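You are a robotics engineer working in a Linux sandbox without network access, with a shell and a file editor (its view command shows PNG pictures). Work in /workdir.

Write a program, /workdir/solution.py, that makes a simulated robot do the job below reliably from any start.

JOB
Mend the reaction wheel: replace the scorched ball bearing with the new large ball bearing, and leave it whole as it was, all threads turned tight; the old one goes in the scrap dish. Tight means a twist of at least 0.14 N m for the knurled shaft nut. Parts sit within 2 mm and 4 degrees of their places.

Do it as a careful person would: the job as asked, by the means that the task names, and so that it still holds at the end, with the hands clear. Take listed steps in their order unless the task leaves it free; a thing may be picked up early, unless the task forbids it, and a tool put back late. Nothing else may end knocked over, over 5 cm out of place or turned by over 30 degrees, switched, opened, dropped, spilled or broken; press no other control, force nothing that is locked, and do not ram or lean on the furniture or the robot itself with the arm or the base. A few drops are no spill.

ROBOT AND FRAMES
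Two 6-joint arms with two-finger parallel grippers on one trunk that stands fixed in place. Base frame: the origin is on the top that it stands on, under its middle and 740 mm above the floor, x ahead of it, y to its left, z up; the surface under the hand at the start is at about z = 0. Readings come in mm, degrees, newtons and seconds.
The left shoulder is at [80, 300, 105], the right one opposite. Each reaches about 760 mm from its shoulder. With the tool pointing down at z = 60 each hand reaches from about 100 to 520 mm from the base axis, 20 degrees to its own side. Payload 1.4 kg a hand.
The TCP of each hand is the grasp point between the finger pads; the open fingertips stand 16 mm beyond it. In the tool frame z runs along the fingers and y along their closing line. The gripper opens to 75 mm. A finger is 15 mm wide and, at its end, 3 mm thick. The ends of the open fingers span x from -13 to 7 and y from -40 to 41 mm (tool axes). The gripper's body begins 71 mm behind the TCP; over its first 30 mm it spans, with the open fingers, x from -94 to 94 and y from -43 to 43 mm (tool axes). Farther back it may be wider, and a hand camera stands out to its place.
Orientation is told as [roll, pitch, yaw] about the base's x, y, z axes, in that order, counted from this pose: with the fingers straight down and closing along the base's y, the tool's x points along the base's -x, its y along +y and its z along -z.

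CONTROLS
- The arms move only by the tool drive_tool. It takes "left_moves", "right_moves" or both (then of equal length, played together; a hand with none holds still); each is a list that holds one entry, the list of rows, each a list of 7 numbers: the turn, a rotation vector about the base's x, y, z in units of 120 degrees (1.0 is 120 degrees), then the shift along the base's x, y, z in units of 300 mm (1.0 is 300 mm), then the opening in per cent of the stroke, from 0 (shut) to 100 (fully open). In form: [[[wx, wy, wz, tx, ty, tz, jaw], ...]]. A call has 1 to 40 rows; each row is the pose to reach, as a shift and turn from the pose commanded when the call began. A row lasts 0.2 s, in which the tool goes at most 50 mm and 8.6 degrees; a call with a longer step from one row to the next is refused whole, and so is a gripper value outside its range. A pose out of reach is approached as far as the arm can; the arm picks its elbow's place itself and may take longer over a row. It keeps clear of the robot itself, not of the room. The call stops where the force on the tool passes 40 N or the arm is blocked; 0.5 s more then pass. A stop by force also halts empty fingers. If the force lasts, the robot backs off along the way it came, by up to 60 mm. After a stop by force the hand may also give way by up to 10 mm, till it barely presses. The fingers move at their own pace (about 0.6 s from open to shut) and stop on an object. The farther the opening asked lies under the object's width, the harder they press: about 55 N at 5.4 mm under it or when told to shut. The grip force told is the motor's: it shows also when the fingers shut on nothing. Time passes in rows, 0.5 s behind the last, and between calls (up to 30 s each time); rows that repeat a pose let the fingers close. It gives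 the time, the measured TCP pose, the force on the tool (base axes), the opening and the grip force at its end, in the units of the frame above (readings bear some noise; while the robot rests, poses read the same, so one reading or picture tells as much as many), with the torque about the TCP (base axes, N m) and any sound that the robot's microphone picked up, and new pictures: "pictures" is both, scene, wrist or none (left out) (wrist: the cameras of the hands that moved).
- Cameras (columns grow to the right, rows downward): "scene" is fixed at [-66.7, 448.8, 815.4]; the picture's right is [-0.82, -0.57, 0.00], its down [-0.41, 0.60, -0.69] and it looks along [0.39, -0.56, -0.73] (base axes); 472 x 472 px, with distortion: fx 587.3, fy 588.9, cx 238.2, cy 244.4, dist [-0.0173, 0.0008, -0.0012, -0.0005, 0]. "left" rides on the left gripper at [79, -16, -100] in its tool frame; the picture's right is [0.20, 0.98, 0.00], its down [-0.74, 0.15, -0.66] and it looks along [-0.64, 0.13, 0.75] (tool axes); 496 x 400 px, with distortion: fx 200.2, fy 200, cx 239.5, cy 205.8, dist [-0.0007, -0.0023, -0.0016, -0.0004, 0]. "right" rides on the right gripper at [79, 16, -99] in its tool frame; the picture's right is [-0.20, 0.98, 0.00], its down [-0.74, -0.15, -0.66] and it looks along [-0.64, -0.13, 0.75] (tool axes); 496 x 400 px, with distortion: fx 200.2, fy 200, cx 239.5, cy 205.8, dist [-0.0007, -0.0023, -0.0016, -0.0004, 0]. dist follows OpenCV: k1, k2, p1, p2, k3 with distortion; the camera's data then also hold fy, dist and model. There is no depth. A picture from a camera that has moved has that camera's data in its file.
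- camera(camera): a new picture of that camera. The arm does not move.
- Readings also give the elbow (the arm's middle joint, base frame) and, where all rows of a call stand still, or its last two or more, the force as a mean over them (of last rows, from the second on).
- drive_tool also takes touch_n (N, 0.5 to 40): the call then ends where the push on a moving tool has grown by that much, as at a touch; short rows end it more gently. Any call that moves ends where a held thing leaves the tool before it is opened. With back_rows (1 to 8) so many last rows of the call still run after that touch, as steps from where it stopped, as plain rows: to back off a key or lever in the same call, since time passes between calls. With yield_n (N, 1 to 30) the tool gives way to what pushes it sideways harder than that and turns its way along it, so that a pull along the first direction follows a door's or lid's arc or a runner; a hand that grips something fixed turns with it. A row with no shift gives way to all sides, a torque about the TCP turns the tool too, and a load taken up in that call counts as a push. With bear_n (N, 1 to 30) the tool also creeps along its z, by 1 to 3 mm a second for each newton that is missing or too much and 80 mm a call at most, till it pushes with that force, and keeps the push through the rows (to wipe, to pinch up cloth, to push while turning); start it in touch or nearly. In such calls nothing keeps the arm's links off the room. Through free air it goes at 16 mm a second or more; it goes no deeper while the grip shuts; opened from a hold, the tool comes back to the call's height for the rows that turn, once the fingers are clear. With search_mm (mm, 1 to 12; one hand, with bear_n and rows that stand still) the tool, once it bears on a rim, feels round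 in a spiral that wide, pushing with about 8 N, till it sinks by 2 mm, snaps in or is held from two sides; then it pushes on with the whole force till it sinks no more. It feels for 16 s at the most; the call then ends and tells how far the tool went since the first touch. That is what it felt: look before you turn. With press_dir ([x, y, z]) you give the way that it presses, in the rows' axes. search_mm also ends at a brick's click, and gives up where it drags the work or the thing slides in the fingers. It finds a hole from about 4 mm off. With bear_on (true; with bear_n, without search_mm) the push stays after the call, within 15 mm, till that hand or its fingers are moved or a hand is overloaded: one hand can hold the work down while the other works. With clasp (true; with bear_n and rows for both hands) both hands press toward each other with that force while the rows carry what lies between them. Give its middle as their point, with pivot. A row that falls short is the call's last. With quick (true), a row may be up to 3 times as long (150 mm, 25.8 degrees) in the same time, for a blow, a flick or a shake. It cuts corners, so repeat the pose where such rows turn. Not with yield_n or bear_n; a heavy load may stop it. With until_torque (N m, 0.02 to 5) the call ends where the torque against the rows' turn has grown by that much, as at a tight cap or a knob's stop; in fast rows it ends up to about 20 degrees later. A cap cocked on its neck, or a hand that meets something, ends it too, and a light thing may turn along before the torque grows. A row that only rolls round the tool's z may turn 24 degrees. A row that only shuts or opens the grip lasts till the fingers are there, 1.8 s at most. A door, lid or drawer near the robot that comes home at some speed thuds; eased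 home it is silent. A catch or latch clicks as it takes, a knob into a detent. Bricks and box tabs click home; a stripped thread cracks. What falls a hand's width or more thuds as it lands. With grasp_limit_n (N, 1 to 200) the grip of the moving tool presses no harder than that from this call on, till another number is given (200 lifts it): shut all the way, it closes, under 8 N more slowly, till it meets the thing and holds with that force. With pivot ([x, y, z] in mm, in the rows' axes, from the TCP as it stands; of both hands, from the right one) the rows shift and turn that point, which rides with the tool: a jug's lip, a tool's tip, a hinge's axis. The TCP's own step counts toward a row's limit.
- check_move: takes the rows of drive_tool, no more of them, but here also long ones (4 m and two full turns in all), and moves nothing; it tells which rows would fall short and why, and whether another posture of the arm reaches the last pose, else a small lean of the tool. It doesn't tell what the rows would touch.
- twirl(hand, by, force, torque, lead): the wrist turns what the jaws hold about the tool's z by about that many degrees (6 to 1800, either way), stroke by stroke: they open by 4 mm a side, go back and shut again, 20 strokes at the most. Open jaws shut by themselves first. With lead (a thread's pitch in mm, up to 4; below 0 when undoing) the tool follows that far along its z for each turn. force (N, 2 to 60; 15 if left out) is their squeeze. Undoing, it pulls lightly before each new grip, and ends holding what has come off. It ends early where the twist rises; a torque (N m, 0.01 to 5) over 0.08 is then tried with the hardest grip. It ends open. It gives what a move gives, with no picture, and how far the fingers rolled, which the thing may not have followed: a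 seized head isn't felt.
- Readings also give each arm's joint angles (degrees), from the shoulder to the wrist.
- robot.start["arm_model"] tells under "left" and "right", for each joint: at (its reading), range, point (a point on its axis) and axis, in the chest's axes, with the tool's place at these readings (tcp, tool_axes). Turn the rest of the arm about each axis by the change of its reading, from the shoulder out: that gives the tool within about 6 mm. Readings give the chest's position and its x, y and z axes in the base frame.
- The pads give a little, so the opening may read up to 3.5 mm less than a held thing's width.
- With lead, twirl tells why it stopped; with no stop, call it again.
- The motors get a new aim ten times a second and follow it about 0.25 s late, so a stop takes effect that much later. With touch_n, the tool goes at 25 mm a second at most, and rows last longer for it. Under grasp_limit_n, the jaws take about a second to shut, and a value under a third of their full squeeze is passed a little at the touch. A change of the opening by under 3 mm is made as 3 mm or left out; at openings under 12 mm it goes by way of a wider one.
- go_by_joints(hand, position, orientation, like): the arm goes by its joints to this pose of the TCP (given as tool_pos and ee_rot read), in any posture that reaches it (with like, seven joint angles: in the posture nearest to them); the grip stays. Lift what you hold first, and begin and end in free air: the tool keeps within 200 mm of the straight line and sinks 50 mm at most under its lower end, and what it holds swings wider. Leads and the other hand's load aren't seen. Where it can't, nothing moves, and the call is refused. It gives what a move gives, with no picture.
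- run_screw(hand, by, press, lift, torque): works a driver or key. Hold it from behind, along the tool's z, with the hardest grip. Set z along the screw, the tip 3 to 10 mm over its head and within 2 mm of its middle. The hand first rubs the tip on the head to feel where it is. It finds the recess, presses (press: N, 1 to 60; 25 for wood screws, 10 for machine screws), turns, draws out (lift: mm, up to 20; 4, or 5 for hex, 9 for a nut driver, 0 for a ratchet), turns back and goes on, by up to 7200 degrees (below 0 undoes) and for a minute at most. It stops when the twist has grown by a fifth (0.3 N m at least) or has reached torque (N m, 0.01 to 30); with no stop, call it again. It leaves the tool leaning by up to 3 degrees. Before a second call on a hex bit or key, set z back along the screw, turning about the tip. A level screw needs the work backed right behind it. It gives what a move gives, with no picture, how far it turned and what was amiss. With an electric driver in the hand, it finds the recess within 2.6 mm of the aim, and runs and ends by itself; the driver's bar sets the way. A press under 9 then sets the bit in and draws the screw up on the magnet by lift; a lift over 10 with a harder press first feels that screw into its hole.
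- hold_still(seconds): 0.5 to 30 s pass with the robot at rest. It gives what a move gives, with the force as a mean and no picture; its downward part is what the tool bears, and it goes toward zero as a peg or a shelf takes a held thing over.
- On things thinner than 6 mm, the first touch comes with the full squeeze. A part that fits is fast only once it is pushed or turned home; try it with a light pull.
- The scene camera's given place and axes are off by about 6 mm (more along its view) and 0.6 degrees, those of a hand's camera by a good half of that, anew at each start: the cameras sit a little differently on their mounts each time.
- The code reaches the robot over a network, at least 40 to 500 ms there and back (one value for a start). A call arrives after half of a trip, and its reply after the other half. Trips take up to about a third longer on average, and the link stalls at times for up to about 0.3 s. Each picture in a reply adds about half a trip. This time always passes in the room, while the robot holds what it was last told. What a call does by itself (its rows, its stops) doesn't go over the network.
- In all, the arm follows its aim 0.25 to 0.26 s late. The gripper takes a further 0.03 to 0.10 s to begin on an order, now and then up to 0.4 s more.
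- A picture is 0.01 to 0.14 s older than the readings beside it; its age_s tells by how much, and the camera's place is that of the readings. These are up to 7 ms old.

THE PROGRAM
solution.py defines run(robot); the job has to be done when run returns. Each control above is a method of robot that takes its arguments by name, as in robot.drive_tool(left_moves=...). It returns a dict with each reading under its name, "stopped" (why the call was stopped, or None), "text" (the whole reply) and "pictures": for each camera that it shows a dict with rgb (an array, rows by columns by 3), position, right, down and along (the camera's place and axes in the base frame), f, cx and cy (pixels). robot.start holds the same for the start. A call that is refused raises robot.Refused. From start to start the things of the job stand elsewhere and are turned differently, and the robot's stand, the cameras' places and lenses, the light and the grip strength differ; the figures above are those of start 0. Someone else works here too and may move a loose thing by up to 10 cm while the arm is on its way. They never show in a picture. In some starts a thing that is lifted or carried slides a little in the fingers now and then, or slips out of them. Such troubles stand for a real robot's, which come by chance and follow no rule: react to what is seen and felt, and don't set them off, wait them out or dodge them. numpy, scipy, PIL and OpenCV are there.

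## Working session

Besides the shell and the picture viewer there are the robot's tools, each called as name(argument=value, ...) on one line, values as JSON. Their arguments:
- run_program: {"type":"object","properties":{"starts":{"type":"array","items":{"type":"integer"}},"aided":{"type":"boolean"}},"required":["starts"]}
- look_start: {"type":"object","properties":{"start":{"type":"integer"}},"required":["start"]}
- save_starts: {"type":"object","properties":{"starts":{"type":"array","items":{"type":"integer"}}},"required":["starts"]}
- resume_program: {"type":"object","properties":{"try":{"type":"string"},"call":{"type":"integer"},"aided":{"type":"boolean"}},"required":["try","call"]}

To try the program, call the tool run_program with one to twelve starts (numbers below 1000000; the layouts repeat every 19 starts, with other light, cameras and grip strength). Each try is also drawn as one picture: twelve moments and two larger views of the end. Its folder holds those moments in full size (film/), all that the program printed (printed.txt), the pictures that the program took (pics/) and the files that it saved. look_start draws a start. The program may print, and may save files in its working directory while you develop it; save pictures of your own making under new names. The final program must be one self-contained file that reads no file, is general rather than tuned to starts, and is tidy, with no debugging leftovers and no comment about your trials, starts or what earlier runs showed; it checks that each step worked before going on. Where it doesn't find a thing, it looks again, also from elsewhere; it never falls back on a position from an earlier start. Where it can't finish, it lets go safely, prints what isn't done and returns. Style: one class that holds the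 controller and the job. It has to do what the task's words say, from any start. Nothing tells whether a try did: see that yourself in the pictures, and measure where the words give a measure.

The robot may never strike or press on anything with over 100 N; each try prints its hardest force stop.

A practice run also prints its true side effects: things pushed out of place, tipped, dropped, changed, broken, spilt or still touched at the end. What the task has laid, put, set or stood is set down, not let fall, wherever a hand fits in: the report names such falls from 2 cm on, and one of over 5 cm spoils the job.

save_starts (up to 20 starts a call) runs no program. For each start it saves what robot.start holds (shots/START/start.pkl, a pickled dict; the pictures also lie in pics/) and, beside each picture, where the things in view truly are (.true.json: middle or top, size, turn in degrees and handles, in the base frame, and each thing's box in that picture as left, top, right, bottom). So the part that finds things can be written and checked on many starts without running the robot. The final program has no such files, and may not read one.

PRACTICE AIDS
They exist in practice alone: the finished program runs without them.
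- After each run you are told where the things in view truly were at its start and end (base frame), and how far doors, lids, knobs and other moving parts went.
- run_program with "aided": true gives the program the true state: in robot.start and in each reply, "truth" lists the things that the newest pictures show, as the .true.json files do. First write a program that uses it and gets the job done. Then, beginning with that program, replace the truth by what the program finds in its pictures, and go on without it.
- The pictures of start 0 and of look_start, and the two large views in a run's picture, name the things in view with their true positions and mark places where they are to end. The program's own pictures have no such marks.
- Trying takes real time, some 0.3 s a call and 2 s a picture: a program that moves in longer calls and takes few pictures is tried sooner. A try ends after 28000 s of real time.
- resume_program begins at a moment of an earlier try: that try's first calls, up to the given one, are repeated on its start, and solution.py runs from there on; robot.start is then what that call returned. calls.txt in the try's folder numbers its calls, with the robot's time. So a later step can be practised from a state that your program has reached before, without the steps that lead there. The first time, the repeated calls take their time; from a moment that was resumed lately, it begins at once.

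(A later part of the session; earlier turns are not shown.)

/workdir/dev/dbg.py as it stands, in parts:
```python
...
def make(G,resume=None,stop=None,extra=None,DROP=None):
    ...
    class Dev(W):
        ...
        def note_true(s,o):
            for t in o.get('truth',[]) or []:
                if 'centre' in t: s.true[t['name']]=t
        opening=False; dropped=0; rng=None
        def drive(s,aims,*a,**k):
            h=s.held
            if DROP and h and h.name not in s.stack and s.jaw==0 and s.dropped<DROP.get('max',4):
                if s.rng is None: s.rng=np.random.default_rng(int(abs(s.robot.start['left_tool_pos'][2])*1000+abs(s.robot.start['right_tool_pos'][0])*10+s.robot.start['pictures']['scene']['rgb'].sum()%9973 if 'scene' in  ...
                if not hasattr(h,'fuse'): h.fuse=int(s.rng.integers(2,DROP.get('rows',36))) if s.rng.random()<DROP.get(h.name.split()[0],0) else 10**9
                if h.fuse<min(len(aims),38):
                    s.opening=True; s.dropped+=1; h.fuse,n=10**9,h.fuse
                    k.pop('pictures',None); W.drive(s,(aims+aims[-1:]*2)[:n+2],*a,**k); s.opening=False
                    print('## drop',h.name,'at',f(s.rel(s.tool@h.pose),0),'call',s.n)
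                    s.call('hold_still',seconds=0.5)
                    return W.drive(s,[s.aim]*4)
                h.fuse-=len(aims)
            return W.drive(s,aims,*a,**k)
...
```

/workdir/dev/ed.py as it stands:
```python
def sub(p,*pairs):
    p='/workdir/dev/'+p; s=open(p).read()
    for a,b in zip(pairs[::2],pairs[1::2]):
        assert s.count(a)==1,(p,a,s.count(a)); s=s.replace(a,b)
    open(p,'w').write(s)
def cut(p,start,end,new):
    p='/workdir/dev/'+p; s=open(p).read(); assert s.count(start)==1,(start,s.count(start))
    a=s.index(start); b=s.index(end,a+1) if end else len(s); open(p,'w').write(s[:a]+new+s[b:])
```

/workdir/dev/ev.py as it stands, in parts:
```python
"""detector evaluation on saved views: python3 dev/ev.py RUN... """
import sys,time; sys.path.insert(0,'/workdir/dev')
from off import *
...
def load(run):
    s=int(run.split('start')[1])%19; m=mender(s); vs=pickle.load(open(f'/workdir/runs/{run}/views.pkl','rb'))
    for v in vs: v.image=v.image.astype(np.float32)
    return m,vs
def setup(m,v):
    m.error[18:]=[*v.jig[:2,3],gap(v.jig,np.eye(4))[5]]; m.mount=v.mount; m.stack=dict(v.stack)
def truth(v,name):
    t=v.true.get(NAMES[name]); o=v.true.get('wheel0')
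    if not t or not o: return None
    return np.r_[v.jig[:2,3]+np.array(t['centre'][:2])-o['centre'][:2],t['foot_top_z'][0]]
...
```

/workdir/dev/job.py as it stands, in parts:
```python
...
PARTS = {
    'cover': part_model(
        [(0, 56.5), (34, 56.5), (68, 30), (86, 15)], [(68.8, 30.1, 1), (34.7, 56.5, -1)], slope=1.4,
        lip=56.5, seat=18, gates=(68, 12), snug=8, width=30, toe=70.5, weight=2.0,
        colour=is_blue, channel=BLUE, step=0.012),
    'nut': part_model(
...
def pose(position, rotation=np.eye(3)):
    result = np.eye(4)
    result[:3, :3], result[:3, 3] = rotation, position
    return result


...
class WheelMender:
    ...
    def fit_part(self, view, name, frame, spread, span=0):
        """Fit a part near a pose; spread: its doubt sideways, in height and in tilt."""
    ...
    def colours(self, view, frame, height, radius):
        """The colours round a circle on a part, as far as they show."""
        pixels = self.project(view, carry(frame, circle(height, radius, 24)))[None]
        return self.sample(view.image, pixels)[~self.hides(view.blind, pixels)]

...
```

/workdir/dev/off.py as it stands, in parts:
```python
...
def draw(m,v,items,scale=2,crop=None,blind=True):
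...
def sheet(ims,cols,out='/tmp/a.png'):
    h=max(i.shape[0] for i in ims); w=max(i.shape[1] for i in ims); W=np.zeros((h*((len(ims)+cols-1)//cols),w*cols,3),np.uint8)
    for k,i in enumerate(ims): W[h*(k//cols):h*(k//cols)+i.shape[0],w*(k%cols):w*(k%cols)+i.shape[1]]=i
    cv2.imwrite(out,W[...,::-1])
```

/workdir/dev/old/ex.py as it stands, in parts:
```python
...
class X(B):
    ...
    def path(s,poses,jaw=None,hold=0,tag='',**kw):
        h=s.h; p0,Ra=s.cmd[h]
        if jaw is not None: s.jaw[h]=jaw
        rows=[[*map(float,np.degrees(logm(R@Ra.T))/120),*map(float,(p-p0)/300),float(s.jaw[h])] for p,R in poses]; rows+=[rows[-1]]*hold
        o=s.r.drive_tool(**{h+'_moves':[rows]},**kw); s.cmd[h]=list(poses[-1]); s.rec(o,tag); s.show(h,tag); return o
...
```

```bash
cd /workdir; sed -n '/inspect nut 165-171/,$p' runs/050_start119/log.txt | grep -v "reg True" | cut -c1-190 | head -130
```

```text
## inspect nut 165-171 at [4 -224] est [2 -225 18] tilt 90 true [1 -223 14] tilt 90
## hold nut yaw -73 lean 25
 173 t351 go [2.9 -222.0 66.0] miss [1.9 -0.4 0.5 -0.3 0.1 -0.0] F [1.3 -2.4 0.9] Tz -0.01 w 47.9 
     reg False 
 174 t353 go [2.9 -222.0 31.0] miss [-2.1 3.5 -7.1 1.1 0.6 -0.0] F [2.6 -5.5 2.9] Tz 0.06 w 47.9 
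     reg False 
     fit nut 36 0.54 at [4.87 -218.16 17.76] tilt [-41.5 -39.5] moved [0.6 2.5 0.3 -0.1 0.1] sd [0.36 0.42 0.38 0.19 0.20]
 175 t354 go [3.5 -219.4 30.8] miss [-1.7 4.5 -3.2 1.2 0.5 0.0] F [3.1 -3.4 0.9] Tz 0.01 w 47.9 
     reg False 
     fit nut 33 0.49 at [5.22 -217.70 18.20] tilt [-41.6 -39.4] moved [0.3 0.5 0.4 -0.1 0.1] sd [0.36 0.43 0.34 0.19 0.20]
 176 t355 go [3.8 -218.9 31.3] miss [-0.3 1.2 -0.2 0.4 0.1 0.0] F [0.1 -2.0 1.1] Tz 0.03 w 47.9 
     reg False 
     fit nut 38 0.57 at [3.46 -216.74 17.26] tilt [-41.5 -39.5] moved [-1.8 0.9 -0.9 -0.1 0.1] sd [0.31 0.39 0.29 0.19 0.21]
 177 t356 go [2.1 -218.0 30.3] miss [-2.2 1.7 0.7 0.4 0.2 -0.1] F [1.6 -2.5 1.0] Tz -0.01 w 47.9 
     reg False 
     fit nut 33 0.49 at [3.01 -215.86 17.90] tilt [-41.5 -39.5] moved [-0.5 0.9 0.6 -0.0 0.0] sd [0.33 0.41 0.30 0.19 0.21]
 178 t357 go [1.6 -217.1 31.0] miss [-1.8 1.1 1.4 0.1 0.0 -0.1] F [2.1 -2.2 0.3] Tz -0.04 w 47.9 
     reg False 
     fit nut 32 0.48 at [2.19 -214.16 18.13] tilt [-41.5 -39.5] moved [-0.8 1.7 0.2 -0.0 0.0] sd [0.34 0.41 0.31 0.20 0.21]
 179 jaw 0 -> 38.9 59.1 moved [-1.6 1.9 1.9 0.1 0.1 -0.0]
Trying again, as the nut could not be gripped.
== recover: checkpoint 179 t=363 bias [0.10 0.27 -0.07 0.84 0.17 0.27] lag [0.36 0.82 0.87 0.32 0.47 0.60] err [-0.9 0.8 -1.1 -1.7 -0.7 -0.4] jig [285.1 81.5 0.7] {'dish': '[46 -288]', 'cove
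   TRUTH large bal [0 0] z26 tilt0 | wheel cov [27 169] z0 tilt0 | scrap dis [44 -281] z0 tilt8 | flywheel [0 0] z27 tilt0 | small bal [0 0] z54 tilt0 | knurled s [-5 -216] z-5 tilt91 | scor
 180 jaw 52.9 -> 52.8 0.2 moved [-1.4 2.3 -0.1 0.6 0.3 -0.0]
 181 t367 go [0.5 -214.0 140.0] miss [-0.4 -3.0 1.2 -0.8 -0.4 -0.1] F [1.3 -1.1 0.7] Tz 0.00 w 52.8 
 182 t372 go [-1.7 1.7 155.3] miss [4.3 -3.7 1.9 -1.0 -1.0 0.1] F [0.5 -1.7 1.7] Tz -0.04 w 52.8 
     nut height None guess 2.00
     nut height None guess 6.00
     shaft height nut None
== recovered: checkpoint 182 t=372 bias [0.06 0.28 -0.31 0.57 0.15 0.28] lag [0.38 0.82 0.73 0.17 0.46 0.60] err [-0.9 0.8 -1.1 -1.7 -0.7 -0.4] jig [285.0 81.5 0.7] {'dish': '[46 -288]', 'co
   TRUTH large bal [0 0] z26 tilt0 | wheel cov [27 169] z0 tilt0 | scrap dis [44 -279] z0 tilt0 | flywheel [0 0] z27 tilt0 | small bal [0 0] z54 tilt0 | knurled s [-6 -216] z-6 tilt90 | scor
 184 t377 go [6.0 -208.4 63.5] miss [1.6 -3.2 4.9 -1.2 -0.7 -0.5] F [3.8 -4.6 1.2] Tz 0.00 w 74.9 
     reg False 
 186 t382 go [-0.7 -208.1 63.5] miss [1.2 -0.4 1.2 -0.1 0.1 -0.3] F [-1.2 3.2 0.3] Tz -0.05 w 74.9 
     reg False 
 188 t388 go [-4.4 -213.8 63.5] miss [1.0 -0.9 0.2 -0.6 -0.2 0.0] F [2.3 -5.3 1.6] Tz -0.05 w 74.9 
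## inspect nut 182-188 at [5 -214] est [-5 -219 17] tilt 90 true [-6 -216 14] tilt 90
## hold nut yaw -66 lean 15
 190 t397 go [-5.5 -215.9 65.2] miss [0.1 -0.5 -0.8 -0.0 0.1 0.2] F [-3.6 5.3 -2.0] Tz 0.02 w 47.9 
     reg False 
 191 t399 go [-5.5 -215.9 30.2] miss [0.1 -0.2 -10.2 0.8 0.4 -0.0] F [1.7 -5.4 2.5] Tz -0.02 w 47.9 
     reg False 
     fit nut 36 0.53 at [-3.16 -211.45 16.82] tilt [-36.7 -44.0] moved [0.1 1.8 -0.1 -0.1 0.1] sd [0.29 0.55 0.59 0.21 0.17]
 192 t400 go [-5.4 -214.1 29.6] miss [-1.4 1.3 -0.3 0.7 0.3 -0.1] F [-1.1 3.3 1.0] Tz 0.04 w 47.9 
     reg False 
     fit nut 37 0.55 at [-4.38 -211.07 16.12] tilt [-36.8 -43.9] moved [-1.2 0.4 -0.7 -0.2 0.1] sd [0.30 0.53 0.51 0.21 0.18]
 193 t401 go [-6.6 -213.7 28.9] miss [-2.6 1.5 -0.6 0.5 0.3 -0.2] F [-2.4 3.7 -0.9] Tz 0.02 w 47.9 
     reg False 
     fit nut 38 0.57 at [-5.11 -210.95 16.61] tilt [-36.9 -43.9] moved [-0.7 0.1 0.5 -0.1 0.1] sd [0.28 0.50 0.48 0.21 0.18]
 194 t402 go [-7.4 -213.5 29.4] miss [-2.5 0.0 0.1 0.3 0.1 -0.2] F [0.5 1.6 0.0] Tz -0.01 w 47.9 
     reg False 
     fit nut 39 0.57 at [-6.05 -208.91 17.38] tilt [-36.8 -43.9] moved [-1.0 2.0 0.8 -0.1 0.1] sd [0.25 0.44 0.42 0.21 0.17]
 195 t403 go [-8.3 -211.5 30.2] miss [-2.0 1.4 -0.2 0.5 0.1 -0.1] F [3.8 -6.1 1.4] Tz -0.02 w 47.9 
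     reg False 
     fit nut 39 0.57 at [-7.38 -208.30 18.16] tilt [-36.6 -44.1] moved [-1.3 0.6 0.8 -0.1 0.1] sd [0.26 0.45 0.43 0.21 0.17]
 196 jaw 0 -> 29.0 58.8 moved [-4.5 0.8 4.5 0.0 0.2 -0.1]
 197 t410 go [-10.8 -212.1 52.9] miss [2.3 -4.6 8.0 -1.6 -0.8 -0.0] F [-1.7 4.5 -2.9] Tz -0.02 w 29.0 
     reg False 
     fit nut 40 0.69 at [-13.26 -204.54 28.15] tilt [-36.1 -44.4] moved [-3.4 -1.3 -0.1 -1.8 1.5] sd [0.39 0.66 0.66 0.58 0.48]
     fit nut 38 0.64 at [-15.47 -208.24 24.36] tilt [-36.3 -44.3] moved [1.5 3.1 3.5 -3.9 3.2] sd [0.52 0.87 0.88 0.78 0.68]
## drop nut at [-80 -126 63] call 199
Trying again, as the nut slipped out of the fingers.
== recover: checkpoint 201 t=418 bias [0.27 0.50 -0.60 0.78 0.00 -0.14] lag [0.46 1.11 0.60 0.42 0.38 0.61] err [-0.9 0.9 -1.1 -1.7 -0.7 -0.4] jig [285.1 81.5 0.7] {'dish': '[46 -288]', 'cov
   TRUTH large bal [0 0] z26 tilt0 | wheel cov [27 169] z0 tilt0 | scrap dis [-7 -154] z0 tilt0 | flywheel [0 0] z27 tilt0 | small bal [0 0] z54 tilt0 | knurled s [-63 -97] z0 tilt0 | scorch
 202 jaw 42 -> 42.2 0.2 moved [0.0 -0.3 -0.1 -0.1 0.0 0.1]
 203 t420 go [-80.8 -120.5 140.0] miss [0.4 -0.9 -2.6 0.0 -0.0 0.0] F [0.2 0.4 -0.6] Tz -0.05 w 42.2 
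 204 t423 go [-1.7 1.7 155.3] miss [0.4 -0.6 3.3 -1.1 -0.8 0.4] F [-1.7 0.6 -0.8] Tz 0.03 w 42.2 
     nut height None guess 2.00
     nut height None guess 6.00
     shaft height nut None
== recovered: checkpoint 204 t=423 bias [0.22 0.23 -0.40 0.51 -0.09 -0.02] lag [0.49 0.96 0.49 0.27 0.43 0.54] err [-0.9 0.9 -1.1 -1.7 -0.7 -0.4] jig [285.1 81.5 0.7] {'dish': '[46 -288]', '
   TRUTH large bal [0 0] z26 tilt0 | wheel cov [27 169] z0 tilt0 | scrap dis [-7 -154] z0 tilt0 | flywheel [0 0] z27 tilt0 | small bal [0 0] z54 tilt0 | knurled s [-63 -97] z0 tilt0 | scorch
 206 t428 go [-77.9 -123.6 64.7] miss [2.2 -0.2 1.1 -0.9 -0.4 0.3] F [-0.6 0.7 0.7] Tz 0.06 w 74.9 
 208 t434 go [-82.1 -120.0 63.5] miss [1.1 -2.3 0.8 -0.2 -0.2 0.0] F [-0.5 -1.3 1.3] Tz -0.02 w 74.9 
 210 t439 go [-86.5 -125.5 63.5] miss [1.8 -0.1 0.7 -0.1 -0.1 0.1] F [1.0 0.0 0.5] Tz -0.01 w 74.9 
## inspect nut 204-210 at [-78 -128] est [-63 -99 8] tilt 1 true [-63 -97 7] tilt 0
   hold nut yaw -45 lean -0
 212 t448 go [-63.8 -96.7 55.1] miss [-0.4 0.3 -0.1 0.2 0.1 0.1] F [-0.2 -1.8 1.3] Tz 0.03 w 47.9 
     fit nut 49 0.84 at [-63.10 -96.80 1.12] tilt [-0.1 0.5] moved [1.1 1.0 0.1 0.0 -0.0] sd [0.09 0.39 0.59 0.29 0.29]
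     fit nut 10 0.22 at [-102.97 -291.92 1.67] tilt [0.1 -0.0] moved [-1.5 -3.6 1.7 0.0 0.1] sd [0.68 2.98 1.60 0.30 0.30]
     fit nut 7 0.30 at [-335.47 -149.41 0.00] tilt [0.0 0.0] moved [10.0 11.4 0.0 -0.0 0.0] sd [2.81 1.60 1.49 0.30 0.30]
     fit nut 49 0.84 at [-63.09 -96.53 1.39] tilt [-0.0 0.0] moved [0.1 0.7 1.4 -0.0 -0.0] sd [0.09 0.39 0.59 0.29 0.29]
     fit nut 15 0.26 at [14.48 -100.08 2.83] tilt [-0.0 -0.0] moved [8.8 -8.6 2.8 0.0 -0.0] sd [0.61 0.65 1.13 0.29 0.30]
 213 t450 go [-62.8 -95.8 20.1] miss [0.0 -0.2 -18.8 0.1 0.1 -0.1] F [-1.7 -1.7 13.8] Tz -0.12 w 47.9 
     fit nut 52 0.90 at [-63.13 -96.97 0.78] tilt [-0.0 0.5] moved [-0.0 -0.1 -0.3 0.1 0.0] sd [0.09 0.35 0.47 0.28 0.28]
 214 t451 go [-62.8 -96.0 19.3] miss [-0.4 -0.8 -20.2 0.8 0.6 -0.2] F [-3.1 0.1 13.6] Tz 0.00 w 47.9 
     fit nut 50 0.86 at [-63.12 -97.16 0.52] tilt [-0.0 0.5] moved [0.0 -0.2 -0.3 0.0 0.0] sd [0.09 0.38 0.49 0.28 0.28]
 215 t452 go [-62.8 -96.2 19.0] miss [-0.5 -0.8 -20.3 0.8 0.7 -0.3] F [-2.6 -1.1 18.2] Tz 0.03 w 47.9 
     fit nut 50 0.86 at [-63.10 -97.15 0.55] tilt [-0.0 0.4] moved [0.0 0.0 0.0 0.0 -0.0] sd [0.09 0.37 0.48 0.28 0.28]
 216 t453 go [-62.8 -96.1 19.0] miss [-0.4 -1.0 -20.1 0.7 0.7 -0.3] F [-2.8 0.3 18.2] Tz -0.02 w 47.9 
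     fit nut 48 0.83 at [-63.08 -97.13 0.50] tilt [-0.0 0.4] moved [0.0 0.0 -0.0 0.1 -0.0] sd [0.09 0.38 0.49 0.28 0.28]
 217 t454 go [-62.8 -96.1 19.0] miss [-0.3 -1.3 -19.8 1.1 0.9 -0.2] F [-2.6 -1.3 21.1] Tz 0.01 w 47.9 
     fit nut 50 0.86 at [-63.09 -97.23 0.37] tilt [-0.0 0.3] moved [-0.0 -0.1 -0.1 0.0 -0.0] sd [0.09 0.38 0.49 0.28 0.28]
 218 jaw 0 -> 0.0 32.0 moved [13.4 -5.9 0.3 -1.1 -3.1 -0.4]
Trying again, as the nut could not be gripped.
== recover: checkpoint 218 t=456 bias [-0.02 1.50 0.88 -1.04 -0.65 -0.54] lag [0.36 1.40 1.20 0.60 0.85 0.75] err [-1.0 0.9 -0.8 -1.9 -0.7 -0.3] jig [284.9 82.0 0.9] {'dish': '[45 -289]', 'c
   TRUTH large bal [0 0] z26 tilt0 | wheel cov [27 169] z0 tilt0 | scrap dis [-13 -152] z0 tilt1 | flywheel [0 0] z27 tilt0 | small bal [0 0] z54 tilt0 | knurled s [-63 -97] z0 tilt0 | scorc
   !! 219 stopped in row 1 (left hand): the force on the tool passed its limit at 52 N (the readings are from after the stop); the commanded pose is now the measured one ['stops so far: 1, t
Trying again, as a move was cut short: stopped in row 1 (left hand): the force on the tool passed its limit at 52 N (the readings are from after the stop); the commanded pose is now the meas
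== recover: checkpoint 219 t=457 bias [-0.02 1.50 0.88 -1.04 -0.65 -0.54] lag [0.36 1.40 1.20 0.60 0.85 0.75] err [-1.0 0.9 -0.8 -1.9 -0.7 -0.3] jig [284.9 82.0 0.9] {'dish': '[45 -289]', 'c
   TRUTH large bal [0 0] z26 tilt0 | wheel cov [27 169] z0 tilt0 | scrap dis [-24 -150] z0 tilt0 | flywheel [0 0] z27 tilt0 | small bal [0 0] z54 tilt0 | knurled s [-70 -95] z0 tilt0 | scorc
   !! 220 None ['stops so far: 1, the hardest at 52 N']
 220 jaw 55.9 -> 56.1 0.1 moved [0.3 -0.2 0.2 -0.0 -0.1 0.0]
   !! 221 None ['stops so far: 1, the hardest at 52 N']
 221 t460 go [-42.3 -99.8 140.0] miss [-1.1 3.6 17.1 -1.5 -1.0 0.1] F [-0.8 3.3 -0.4] Tz -0.01 w 56.1 
   !! 222 None ['stops so far: 1, the hardest at 52 N']
 222 t464 go [-1.7 1.7 155.3] miss [4.2 3.5 13.4 0.6 -1.8 0.9] F [1.4 -2.2 1.7] Tz -0.05 w 56.1 
     nut height None guess 2.00
     nut height None guess 6.00
     shaft height nut None
== recovered: checkpoint 222 t=464 bias [-0.09 1.31 0.61 -0.77 -0.38 -0.31] lag [0.40 1.40 1.05 0.45 0.70 0.88] err [-1.0 0.8 -0.8 -1.9 -0.7 -0.3] jig [284.8 82.0 0.8] {'dish': '[45 -289]', 
   TRUTH large bal [0 0] z26 tilt0 | wheel cov [27 169] z0 tilt0 | scrap dis [-24 -150] z0 tilt0 | flywheel [0 0] z27 tilt0 | small bal [0 0] z54 tilt0 | knurled s [-70 -95] z0 tilt0 | scorc
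   !! 224 None ['stops so far: 1, the hardest at 52 N']
 224 t469 go [-61.1 -94.4 64.7] miss [5.8 -0.6 19.7 -1.8 -2.2 0.9] F [0.8 -0.1 1.5] Tz -0.02 w 74.9 
   !! 226 None ['stops so far: 1, the hardest at 52 N']
 226 t474 go [-65.7 -91.2 63.5] miss [3.2 -3.6 15.4 -1.5 -1.2 -0.2] F [0.4 -0.8 1.2] Tz 0.00 w 74.9 
   !! 228 None ['stops so far: 1, the hardest at 52 N']
 228 t480 go [-69.7 -96.9 63.5] miss [3.9 -2.2 11.0 -0.9 -0.0 0.2] F [0.3 0.6 1.4] Tz -0.03 w 74.9 
## inspect nut 222-228 at [-62 -99] est [-70 -97 8] tilt 0 true [-70 -95 7] tilt 0
   hold nut yaw -60 lean -0
   !! 230 None ['stops so far: 1, the hardest at 52 N']
 230 t490 go [-71.2 -94.5 55.2] miss [2.7 -1.0 7.0 -0.8 -1.3 0.2] F [-0.2 -0.2 1.2] Tz 0.05 w 47.9 
     fit nut 51 0.88 at [-70.33 -94.20 1.66] tilt [-0.0 0.1] moved [1.4 1.2 0.5 0.1 0.1] sd [0.15 0.33 0.52 0.29 0.28]
     fit nut 11 0.24 at [-159.09 -255.74 1.83] tilt [0.1 -0.0] moved [-2.5 -3.4 1.8 0.0 0.1] sd [1.45 2.66 1.61 0.30 0.30]
     fit nut 9 0.16 at [-307.79 -66.41 0.84] tilt [-0.0 0.0] moved [12.7 -13.7 0.8 -0.0 -0.0] sd [2.97 0.52 1.58 0.30 0.30]
     fit nut 15 0.26 at [-6.36 -116.69 -3.77] tilt [-0.0 -0.1] moved [4.3 7.9 -3.8 0.1 -0.0] sd [0.21 0.62 0.87 0.29 0.30]
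     fit nut 51 0.88 at [-70.36 -94.17 1.64] tilt [0.1 -0.0] moved [0.3 0.9 1.6 0.0 0.1] sd [0.15 0.33 0.52 0.29 0.28]
     fit nut 10 0.17 at [-18.47 -84.41 -2.31] tilt [-0.0 0.0] moved [1.9 0.9 -2.3 -0.0 -0.0] sd [0.35 0.78 1.74 0.30 0.30]
   !! 231 None ['stops so far: 1, the hardest at 52 N']
 231 t492 go [-69.8 -93.4 20.7] miss [1.1 0.6 -19.1 0.4 -0.3 -0.2] F [-2.3 -1.2 15.3] Tz -0.13 w 47.9 
```

```bash
cd /workdir; cat > /tmp/s.py <<'E'
import sys; sys.path.insert(0,'/workdir/dev')
from ev import *
run=sys.argv[1]; ns=[int(a) for a in sys.argv[2:]]
m,vs=load(run); ims=[]
for v in vs:
    if v.n in ns:
        setup(m,v); im=draw(m,v,[],1,None,False).copy(); cv2.putText(im,str(v.n),(5,20),0,.7,(255,0,0),2); ims.append(im)
sheet(ims,3)
E
python3 /tmp/s.py 050_start119 167 169 171 173 176 190 194 197 213
```

```text
(no output)
```

View /tmp/a.png

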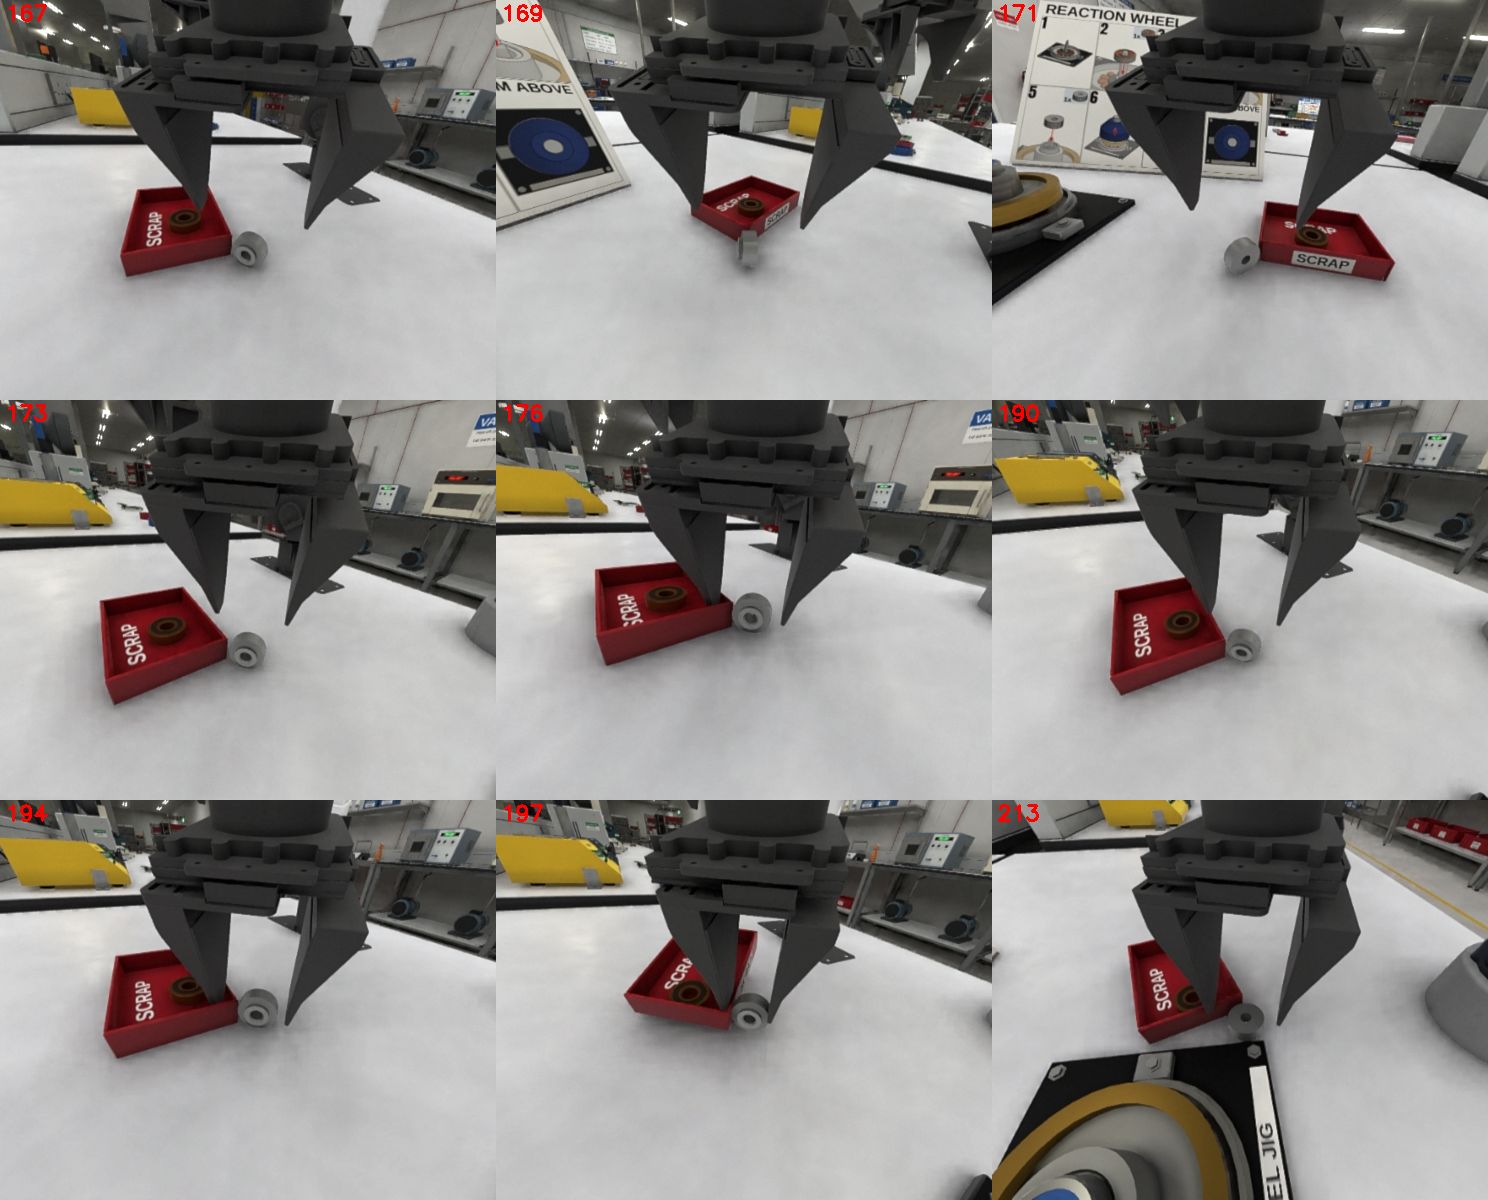

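```bash
cd /workdir; python3 - <<'E'
import sys; sys.path.insert(0,'dev')
from ed import *
sub('dbg.py',"k.pop('pictures',None); W.drive(s,(aims+aims[-1:]*2)[:n+2],*a,**k); s.opening=False\n",
"k.pop('pictures',None)\n                    try: W.drive(s,(aims+aims[-1:]*2)[:n+2],*a,**k)\n                    finally: s.opening=False\n",
"if 'centre' in t: s.true","if 'centre' in t and 'foot_top_z' in t: s.true")
E
sed -n '/inspect old bearing 115-121/,/inspect old bearing 131-137/p' runs/050_start124/log.txt | cut -c1-190; sed -n '/inspect old bearing 214-220/,+12p' runs/050_start124/log.txt | cut -c1-190; grep -n "^Trying\|^## \|^The \|^Stop" runs/050_start124/log.txt | tail -22 | cut -c1-150; python3 /tmp/s.py 050_start124 117 119 121 123 131 222
```

```text
## inspect old bearing 115-121 at [67 -104] est [67 -104 5] tilt 2 true [66 -103 5] tilt 180
## hold old bearing yaw -30 lean 5
 123 t303 go [66.1 -102.6 50.7] miss [0.1 -1.2 -0.3 -0.1 -0.0 -0.0] F [1.6 -2.7 1.5] Tz -0.02 w 51.9 
     reg True [0.15 -0.36 -0.22 -0.19 0.07 -0.11]
     fit old bearing 46 0.75 at [66.36 -103.80 0.42] tilt [-1.3 1.4] moved [-0.1 0.8 0.2 -0.0 0.0] sd [0.12 0.37 0.57 0.29 0.29]
     fit old bearing 12 0.20 at [-78.62 -147.74 0.25] tilt [0.0 0.0] moved [-2.3 -3.0 0.3 -0.0 0.0] sd [1.13 1.22 1.24 0.29 0.29]
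     fit old bearing 47 0.77 at [66.01 -103.20 0.85] tilt [-0.0 0.1] moved [0.2 -2.3 0.9 -0.1 -0.0] sd [0.12 0.37 0.56 0.29 0.29]
 125 t307 go [69.2 -98.4 59.5] miss [0.3 -0.3 1.6 -0.0 -0.0 0.0] F [2.0 -2.1 1.3] Tz 0.03 w 75.0 
     reg True [-0.54 0.05 0.22 0.06 -0.13 -0.21]
 127 t312 go [64.5 -101.8 60.7] miss [-0.9 0.5 -1.0 -0.3 -0.0 -0.1] F [1.4 -2.0 0.5] Tz 0.01 w 75.0 
     reg True [0.17 0.87 -0.54 0.18 0.20 0.35]
 129 t318 go [59.7 -105.1 59.5] miss [-1.3 1.5 -1.5 0.3 0.3 -0.0] F [-1.5 2.7 0.6] Tz -0.02 w 75.0 
     reg True [0.38 -1.36 0.33 -0.09 -0.25 0.04]
## inspect old bearing 123-129 at [67 -104] est [67 -104 6] tilt 2 true [66 -103 5] tilt 180
## hold old bearing yaw -30 lean 5
 131 t327 go [65.8 -102.6 51.1] miss [0.6 -0.8 1.8 -0.5 -0.2 0.0] F [0.8 -1.8 1.0] Tz 0.03 w 51.9 
     reg True [-0.12 0.22 -0.22 -0.23 0.20 -0.22]
     fit old bearing 42 0.69 at [66.18 -103.53 1.20] tilt [-1.0 1.3] moved [0.1 1.0 0.7 -0.1 -0.0] sd [0.14 0.38 0.61 0.29 0.29]
     fit old bearing 12 0.20 at [-78.37 -148.85 -0.03] tilt [0.0 0.0] moved [-1.9 -4.0 -0.0 -0.0 0.0] sd [1.10 1.25 1.23 0.29 0.29]
     fit old bearing 45 0.74 at [65.93 -103.01 1.53] tilt [-0.1 0.1] moved [0.3 -2.0 1.5 -0.1 -0.1] sd [0.14 0.38 0.60 0.29 0.29]
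 133 t331 go [68.9 -98.4 59.5] miss [-0.2 -1.6 0.7 -0.2 -0.1 0.1] F [1.5 -1.1 0.7] Tz 0.02 w 75.0 
     reg True [-0.17 0.53 -0.02 0.13 -0.09 -0.13]
 135 t336 go [64.2 -101.8 60.7] miss [-0.4 0.6 -2.3 0.3 0.2 -0.1] F [3.5 -4.0 0.9] Tz 0.06 w 75.0 
     reg True [-1.15 0.12 -0.76 0.22 0.25 0.23]
 137 t342 go [59.3 -105.2 59.5] miss [-0.4 0.7 -0.1 0.0 0.0 -0.0] F [0.6 -2.2 0.6] Tz -0.02 w 75.0 
     reg True [0.82 -0.87 0.43 -0.12 -0.28 0.09]
## inspect old bearing 131-137 at [67 -104] est [67 -104 5] tilt 1 true [66 -103 5] tilt 180
## inspect old bearing 214-220 at [67 -104] est [67 -104 6] tilt 1 true [66 -103 5] tilt 180
 221 t593 go [64.0 -102.4 72.8] miss [-0.2 -1.8 1.6 -0.3 -0.2 -0.2] F [-3.9 4.6 -1.9] Tz 0.06 w 75.0 
     reg True [0.41 -0.64 0.64 -0.23 -0.10 -0.30]
## hold old bearing yaw -30 lean 5
 223 t598 go [65.4 -102.7 51.3] miss [-0.7 0.8 -4.2 0.2 0.1 0.1] F [1.4 -1.7 1.1] Tz 0.02 w 51.9 
     reg True [1.23 2.25 -0.78 0.02 0.17 0.31]
     fit old bearing 35 0.57 at [65.86 -102.41 2.91] tilt [-0.5 0.7] moved [-0.0 2.1 2.1 -0.1 -0.0] sd [0.14 0.41 0.66 0.29 0.29]
     fit old bearing 13 0.21 at [-78.49 -148.96 -0.25] tilt [0.0 0.0] moved [-1.9 -4.3 -0.3 -0.0 0.0] sd [1.12 1.26 1.28 0.29 0.29]
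     fit old bearing 42 0.69 at [65.81 -102.40 2.61] tilt [-0.0 0.1] moved [0.0 -1.3 2.6 -0.1 -0.0] sd [0.14 0.42 0.69 0.29 0.29]
 224 t600 go [65.6 -100.5 20.7] miss [0.3 -1.1 0.6 -0.1 0.0 -0.0] F [2.6 -2.0 0.8] Tz -0.01 w 51.9 
     reg True [0.24 0.62 -0.36 -0.08 0.21 0.25]
     fit old bearing 38 0.62 at [65.66 -102.15 2.30] tilt [-0.1 0.1] moved [-0.2 0.2 -0.3 -0.0 -0.0] sd [0.14 0.37 0.44 0.28 0.28]
 225 t601 go [65.5 -100.3 19.9] miss [-2.0 0.9 -3.7 0.5 0.2 -0.2] F [-3.0 3.2 -0.5] Tz 0.01 w 51.9 
349:## hold old bearing yaw -30 lean 5
361:## inspect old bearing 203-209 at [67 -104] est [67 -104 5] tilt 2 true [66 -103 5] tilt 180
362:## hold old bearing yaw -30 lean 5
368:Trying again, as the old bearing was not found from near by.
385:## inspect old bearing 214-220 at [67 -104] est [67 -104 6] tilt 1 true [66 -103 5] tilt 180
388:## hold old bearing yaw -30 lean 5
436:Trying again, as the new bearing slipped out of the fingers.
453:## inspect new bearing 243-249 at [-4 -5] est [-8 -33 25] tilt 15 true [-9 -34 25] tilt 15
454:## hold new bearing yaw -46 lean -15
465:## drop new bearing at [-6 -29 100] call 255
466:Trying again, as the new bearing slipped out of the fingers.
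483:## inspect new bearing 260-266 at [-6 -29] est [25 -23 24] tilt 18 true [25 -24 25] tilt 18
484:## hold new bearing yaw 8 lean -10
499:Trying again, as the new bearing slipped out of the fingers.
516:## inspect new bearing 277-283 at [11 -11] est - true [45 -46 22] tilt 142
537:## inspect new bearing 297-303 at [46 -45] est [45 -45 21] tilt 38 true [45 -46 22] tilt 142
538:## hold new bearing yaw 2 lean -5
604:Trying again, as the new bearing is not home.
714:## drop nut at [-12 2 95] call 378
715:Trying again, as the nut slipped out of the fingers.
739:## inspect nut 383-395 at [-12 2] est [-108 75 7] tilt 1 true [-107 76 7] tilt 0
884:The wheel is mended.
```

View /tmp/a.png

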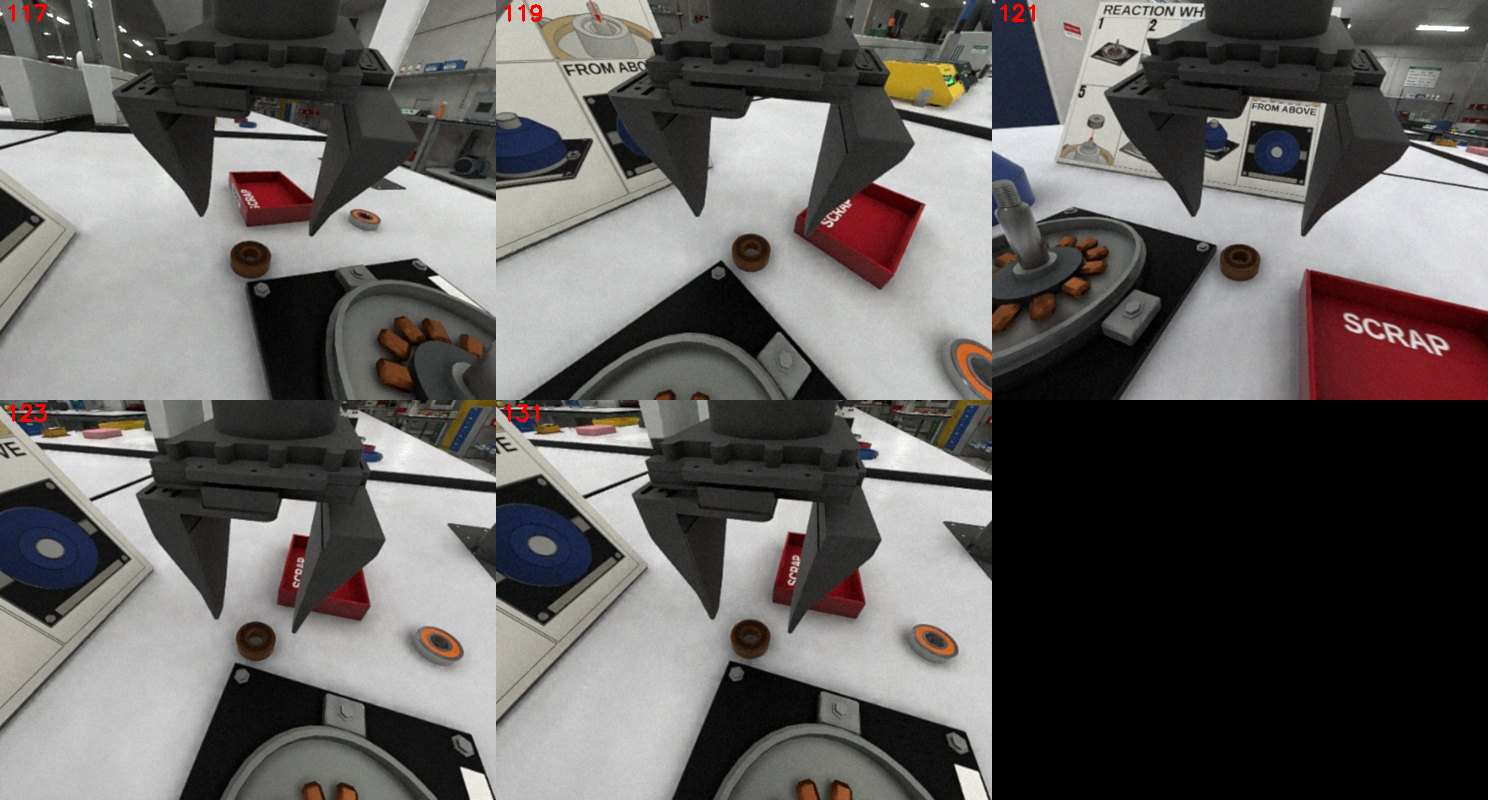

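```bash
cd /workdir; cat > /tmp/v.py <<'E'
import sys; sys.path.insert(0,'/workdir/dev')
from ev import *
import glob
col=PARTS['old bearing'].colour
for run in ['050_start124','050_start121','050_start130','050_start117']+[p.split('/')[3] for p in sorted(glob.glob('/workdir/runs/031*/views.pkl'))]:
    m,vs=load(run); k=0
    for v in vs:
        t=truth(v,'old bearing')
        if t is None or v.held or t[2]>10 or np.linalg.norm(t-v.eye)>260: continue
        setup(m,v)
        f=m.fit_part(v,'old bearing',pose(t),(4,2.5,.3),8)
        if f.count<30: continue
        out=[]
        for r in (7,11,14.5):
            c=m.colours(v,f.pose,10.3,r)
            if len(c)>8: mm=np.median(c,0); out.append(f"r{r} {np.round(mm*1000)} hue {(mm[1]-mm[2])/(mm[0]-mm[2]):.2f} ok {col(*c.T).mean():.2f}")
        print(run,v.n,f.count,' | '.join(out)); k+=1
        if k>=(6 if '124' in run else 2): break
E
python3 /tmp/v.py
```

```text
050_start124 102 38 r7 [69. 25.  6.] hue 0.31 ok 1.00 | r11 [18.  7.  3.] hue 0.29 ok 0.50 | r14.5 [78. 27.  6.] hue 0.29 ok 1.00
050_start124 104 51 r7 [66. 26.  6.] hue 0.32 ok 1.00 | r11 [26. 10.  4.] hue 0.27 ok 0.95 | r14.5 [106.  44.  14.] hue 0.33 ok 0.86
050_start124 106 37 r7 [62. 24.  8.] hue 0.29 ok 1.00 | r11 [26. 10.  3.] hue 0.30 ok 1.00 | r14.5 [104.  59.  37.] hue 0.32 ok 0.58
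050_start124 108 41 r7 [55. 20.  6.] hue 0.28 ok 1.00 | r11 [17.  6.  2.] hue 0.26 ok 0.38 | r14.5 [72. 34. 18.] hue 0.29 ok 0.79
050_start124 110 51 r7 [62. 22.  7.] hue 0.28 ok 1.00 | r11 [19.  7.  3.] hue 0.29 ok 0.67 | r14.5 [82. 30. 12.] hue 0.26 ok 0.96
050_start124 112 57 r7 [68. 27.  8.] hue 0.32 ok 1.00 | r11 [19.  7.  3.] hue 0.28 ok 0.71 | r14.5 [94. 36. 13.] hue 0.28 ok 0.79
050_start121 95 40 r7 [87. 34. 11.] hue 0.30 ok 1.00 | r11 [28. 15. 10.] hue 0.29 ok 1.00 | r14.5 [98. 40. 13.] hue 0.32 ok 1.00
050_start121 97 50 r7 [99. 39. 13.] hue 0.30 ok 1.00 | r11 [30. 15.  9.] hue 0.29 ok 1.00 | r14.5 [130.  52.  21.] hue 0.29 ok 0.96
050_start130 103 44 r7 [72. 24.  7.] hue 0.26 ok 1.00 | r11 [19. 10.  5.] hue 0.32 ok 0.50 | r14.5 [86. 25.  6.] hue 0.24 ok 1.00
050_start130 154 45 r7 [129.  45.  14.] hue 0.27 ok 1.00 | r11 [34. 18. 11.] hue 0.30 ok 0.75 | r14.5 [168.  53.  17.] hue 0.24 ok 1.00
050_start117 124 43 r7 [66. 22.  7.] hue 0.26 ok 1.00 | r11 [17.  7.  3.] hue 0.26 ok 0.38 | r14.5 [81. 25.  7.] hue 0.24 ok 0.88
050_start117 236 45 r7 [71. 25.  8.] hue 0.26 ok 1.00 | r11 [20.  9.  5.] hue 0.30 ok 0.58 | r14.5 [95. 29.  9.] hue 0.23 ok 0.88
031_start22 105 37 r7 [56. 19.  6.] hue 0.27 ok 1.00 | r11 [16.  6.  3.] hue 0.26 ok 0.25 | r14.5 [74. 22.  6.] hue 0.23 ok 0.79
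031_start22 240 42 r7 [62. 20.  6.] hue 0.26 ok 1.00 | r11 [18.  9.  4.] hue 0.31 ok 0.50 | r14.5 [100.  28.   8.] hue 0.21 ok 0.79
031_start25 103 40 r7 [56. 19.  5.] hue 0.28 ok 1.00 | r11 [17.  8.  4.] hue 0.30 ok 0.29 | r14.5 [84. 26.  7.] hue 0.24 ok 0.79
031_start27 96 41 r7 [62. 21.  6.] hue 0.27 ok 1.00 | r11 [20.  9.  4.] hue 0.27 ok 0.58 | r14.5 [89. 26.  7.] hue 0.23 ok 0.79
031_start27 99 32 r7 [75. 27.  8.] hue 0.29 ok 1.00 | r11 [38. 14.  5.] hue 0.28 ok 1.00 | r14.5 [144.  33.  12.] hue 0.16 ok 0.54
031_start29 93 47 r7 [65. 22.  5.] hue 0.27 ok 1.00 | r11 [16.  8.  4.] hue 0.32 ok 0.25 | r14.5 [82. 24.  6.] hue 0.23 ok 0.88
031_start30 103 43 r7 [72. 25.  8.] hue 0.26 ok 1.00 | r11 [21.  9.  5.] hue 0.29 ok 0.67 | r14.5 [86. 24.  7.] hue 0.22 ok 0.75
031_start30 105 40 r7 [56. 19.  6.] hue 0.25 ok 1.00 | r11 [17.  8.  4.] hue 0.29 ok 0.38 | r14.5 [86. 22.  7.] hue 0.19 ok 0.62
031_start32 89 44 r7 [65. 23.  7.] hue 0.28 ok 1.00 | r11 [18.  8.  5.] hue 0.29 ok 0.29 | r14.5 [85. 27.  7.] hue 0.25 ok 0.88
031_start32 277 45 r7 [64. 23.  6.] hue 0.28 ok 1.00 | r11 [18.  9.  5.] hue 0.29 ok 0.42 | r14.5 [90. 26.  8.] hue 0.22 ok 0.79
031_start34 103 46 r7 [51. 15.  4.] hue 0.24 ok 1.00 | r11 [17.  8.  4.] hue 0.29 ok 0.12 | r14.5 [73. 20.  6.] hue 0.21 ok 0.92
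031_start34 106 41 r7 [77. 25.  8.] hue 0.26 ok 1.00 | r11 [30. 13.  6.] hue 0.29 ok 0.83 | r14.5 [97. 30. 10.] hue 0.23 ok 0.79
031_start35 123 45 r7 [74. 25.  7.] hue 0.28 ok 1.00 | r11 [23. 12.  7.] hue 0.34 ok 0.62 | r14.5 [97. 31.  9.] hue 0.25 ok 1.00
031_start35 171 46 r7 [122.  43.  14.] hue 0.27 ok 1.00 | r11 [39. 20. 11.] hue 0.32 ok 0.88 | r14.5 [156.  49.  17.] hue 0.23 ok 1.00
031_start36 107 43 r7 [56. 17.  4.] hue 0.25 ok 1.00 | r11 [23.  9.  4.] hue 0.27 ok 0.71 | r14.5 [88. 20.  6.] hue 0.17 ok 0.67
031_start36 109 47 r7 [59. 21.  7.] hue 0.27 ok 1.00 | r11 [22. 10.  5.] hue 0.29 ok 0.75 | r14.5 [85. 22.  8.] hue 0.19 ok 0.71
```

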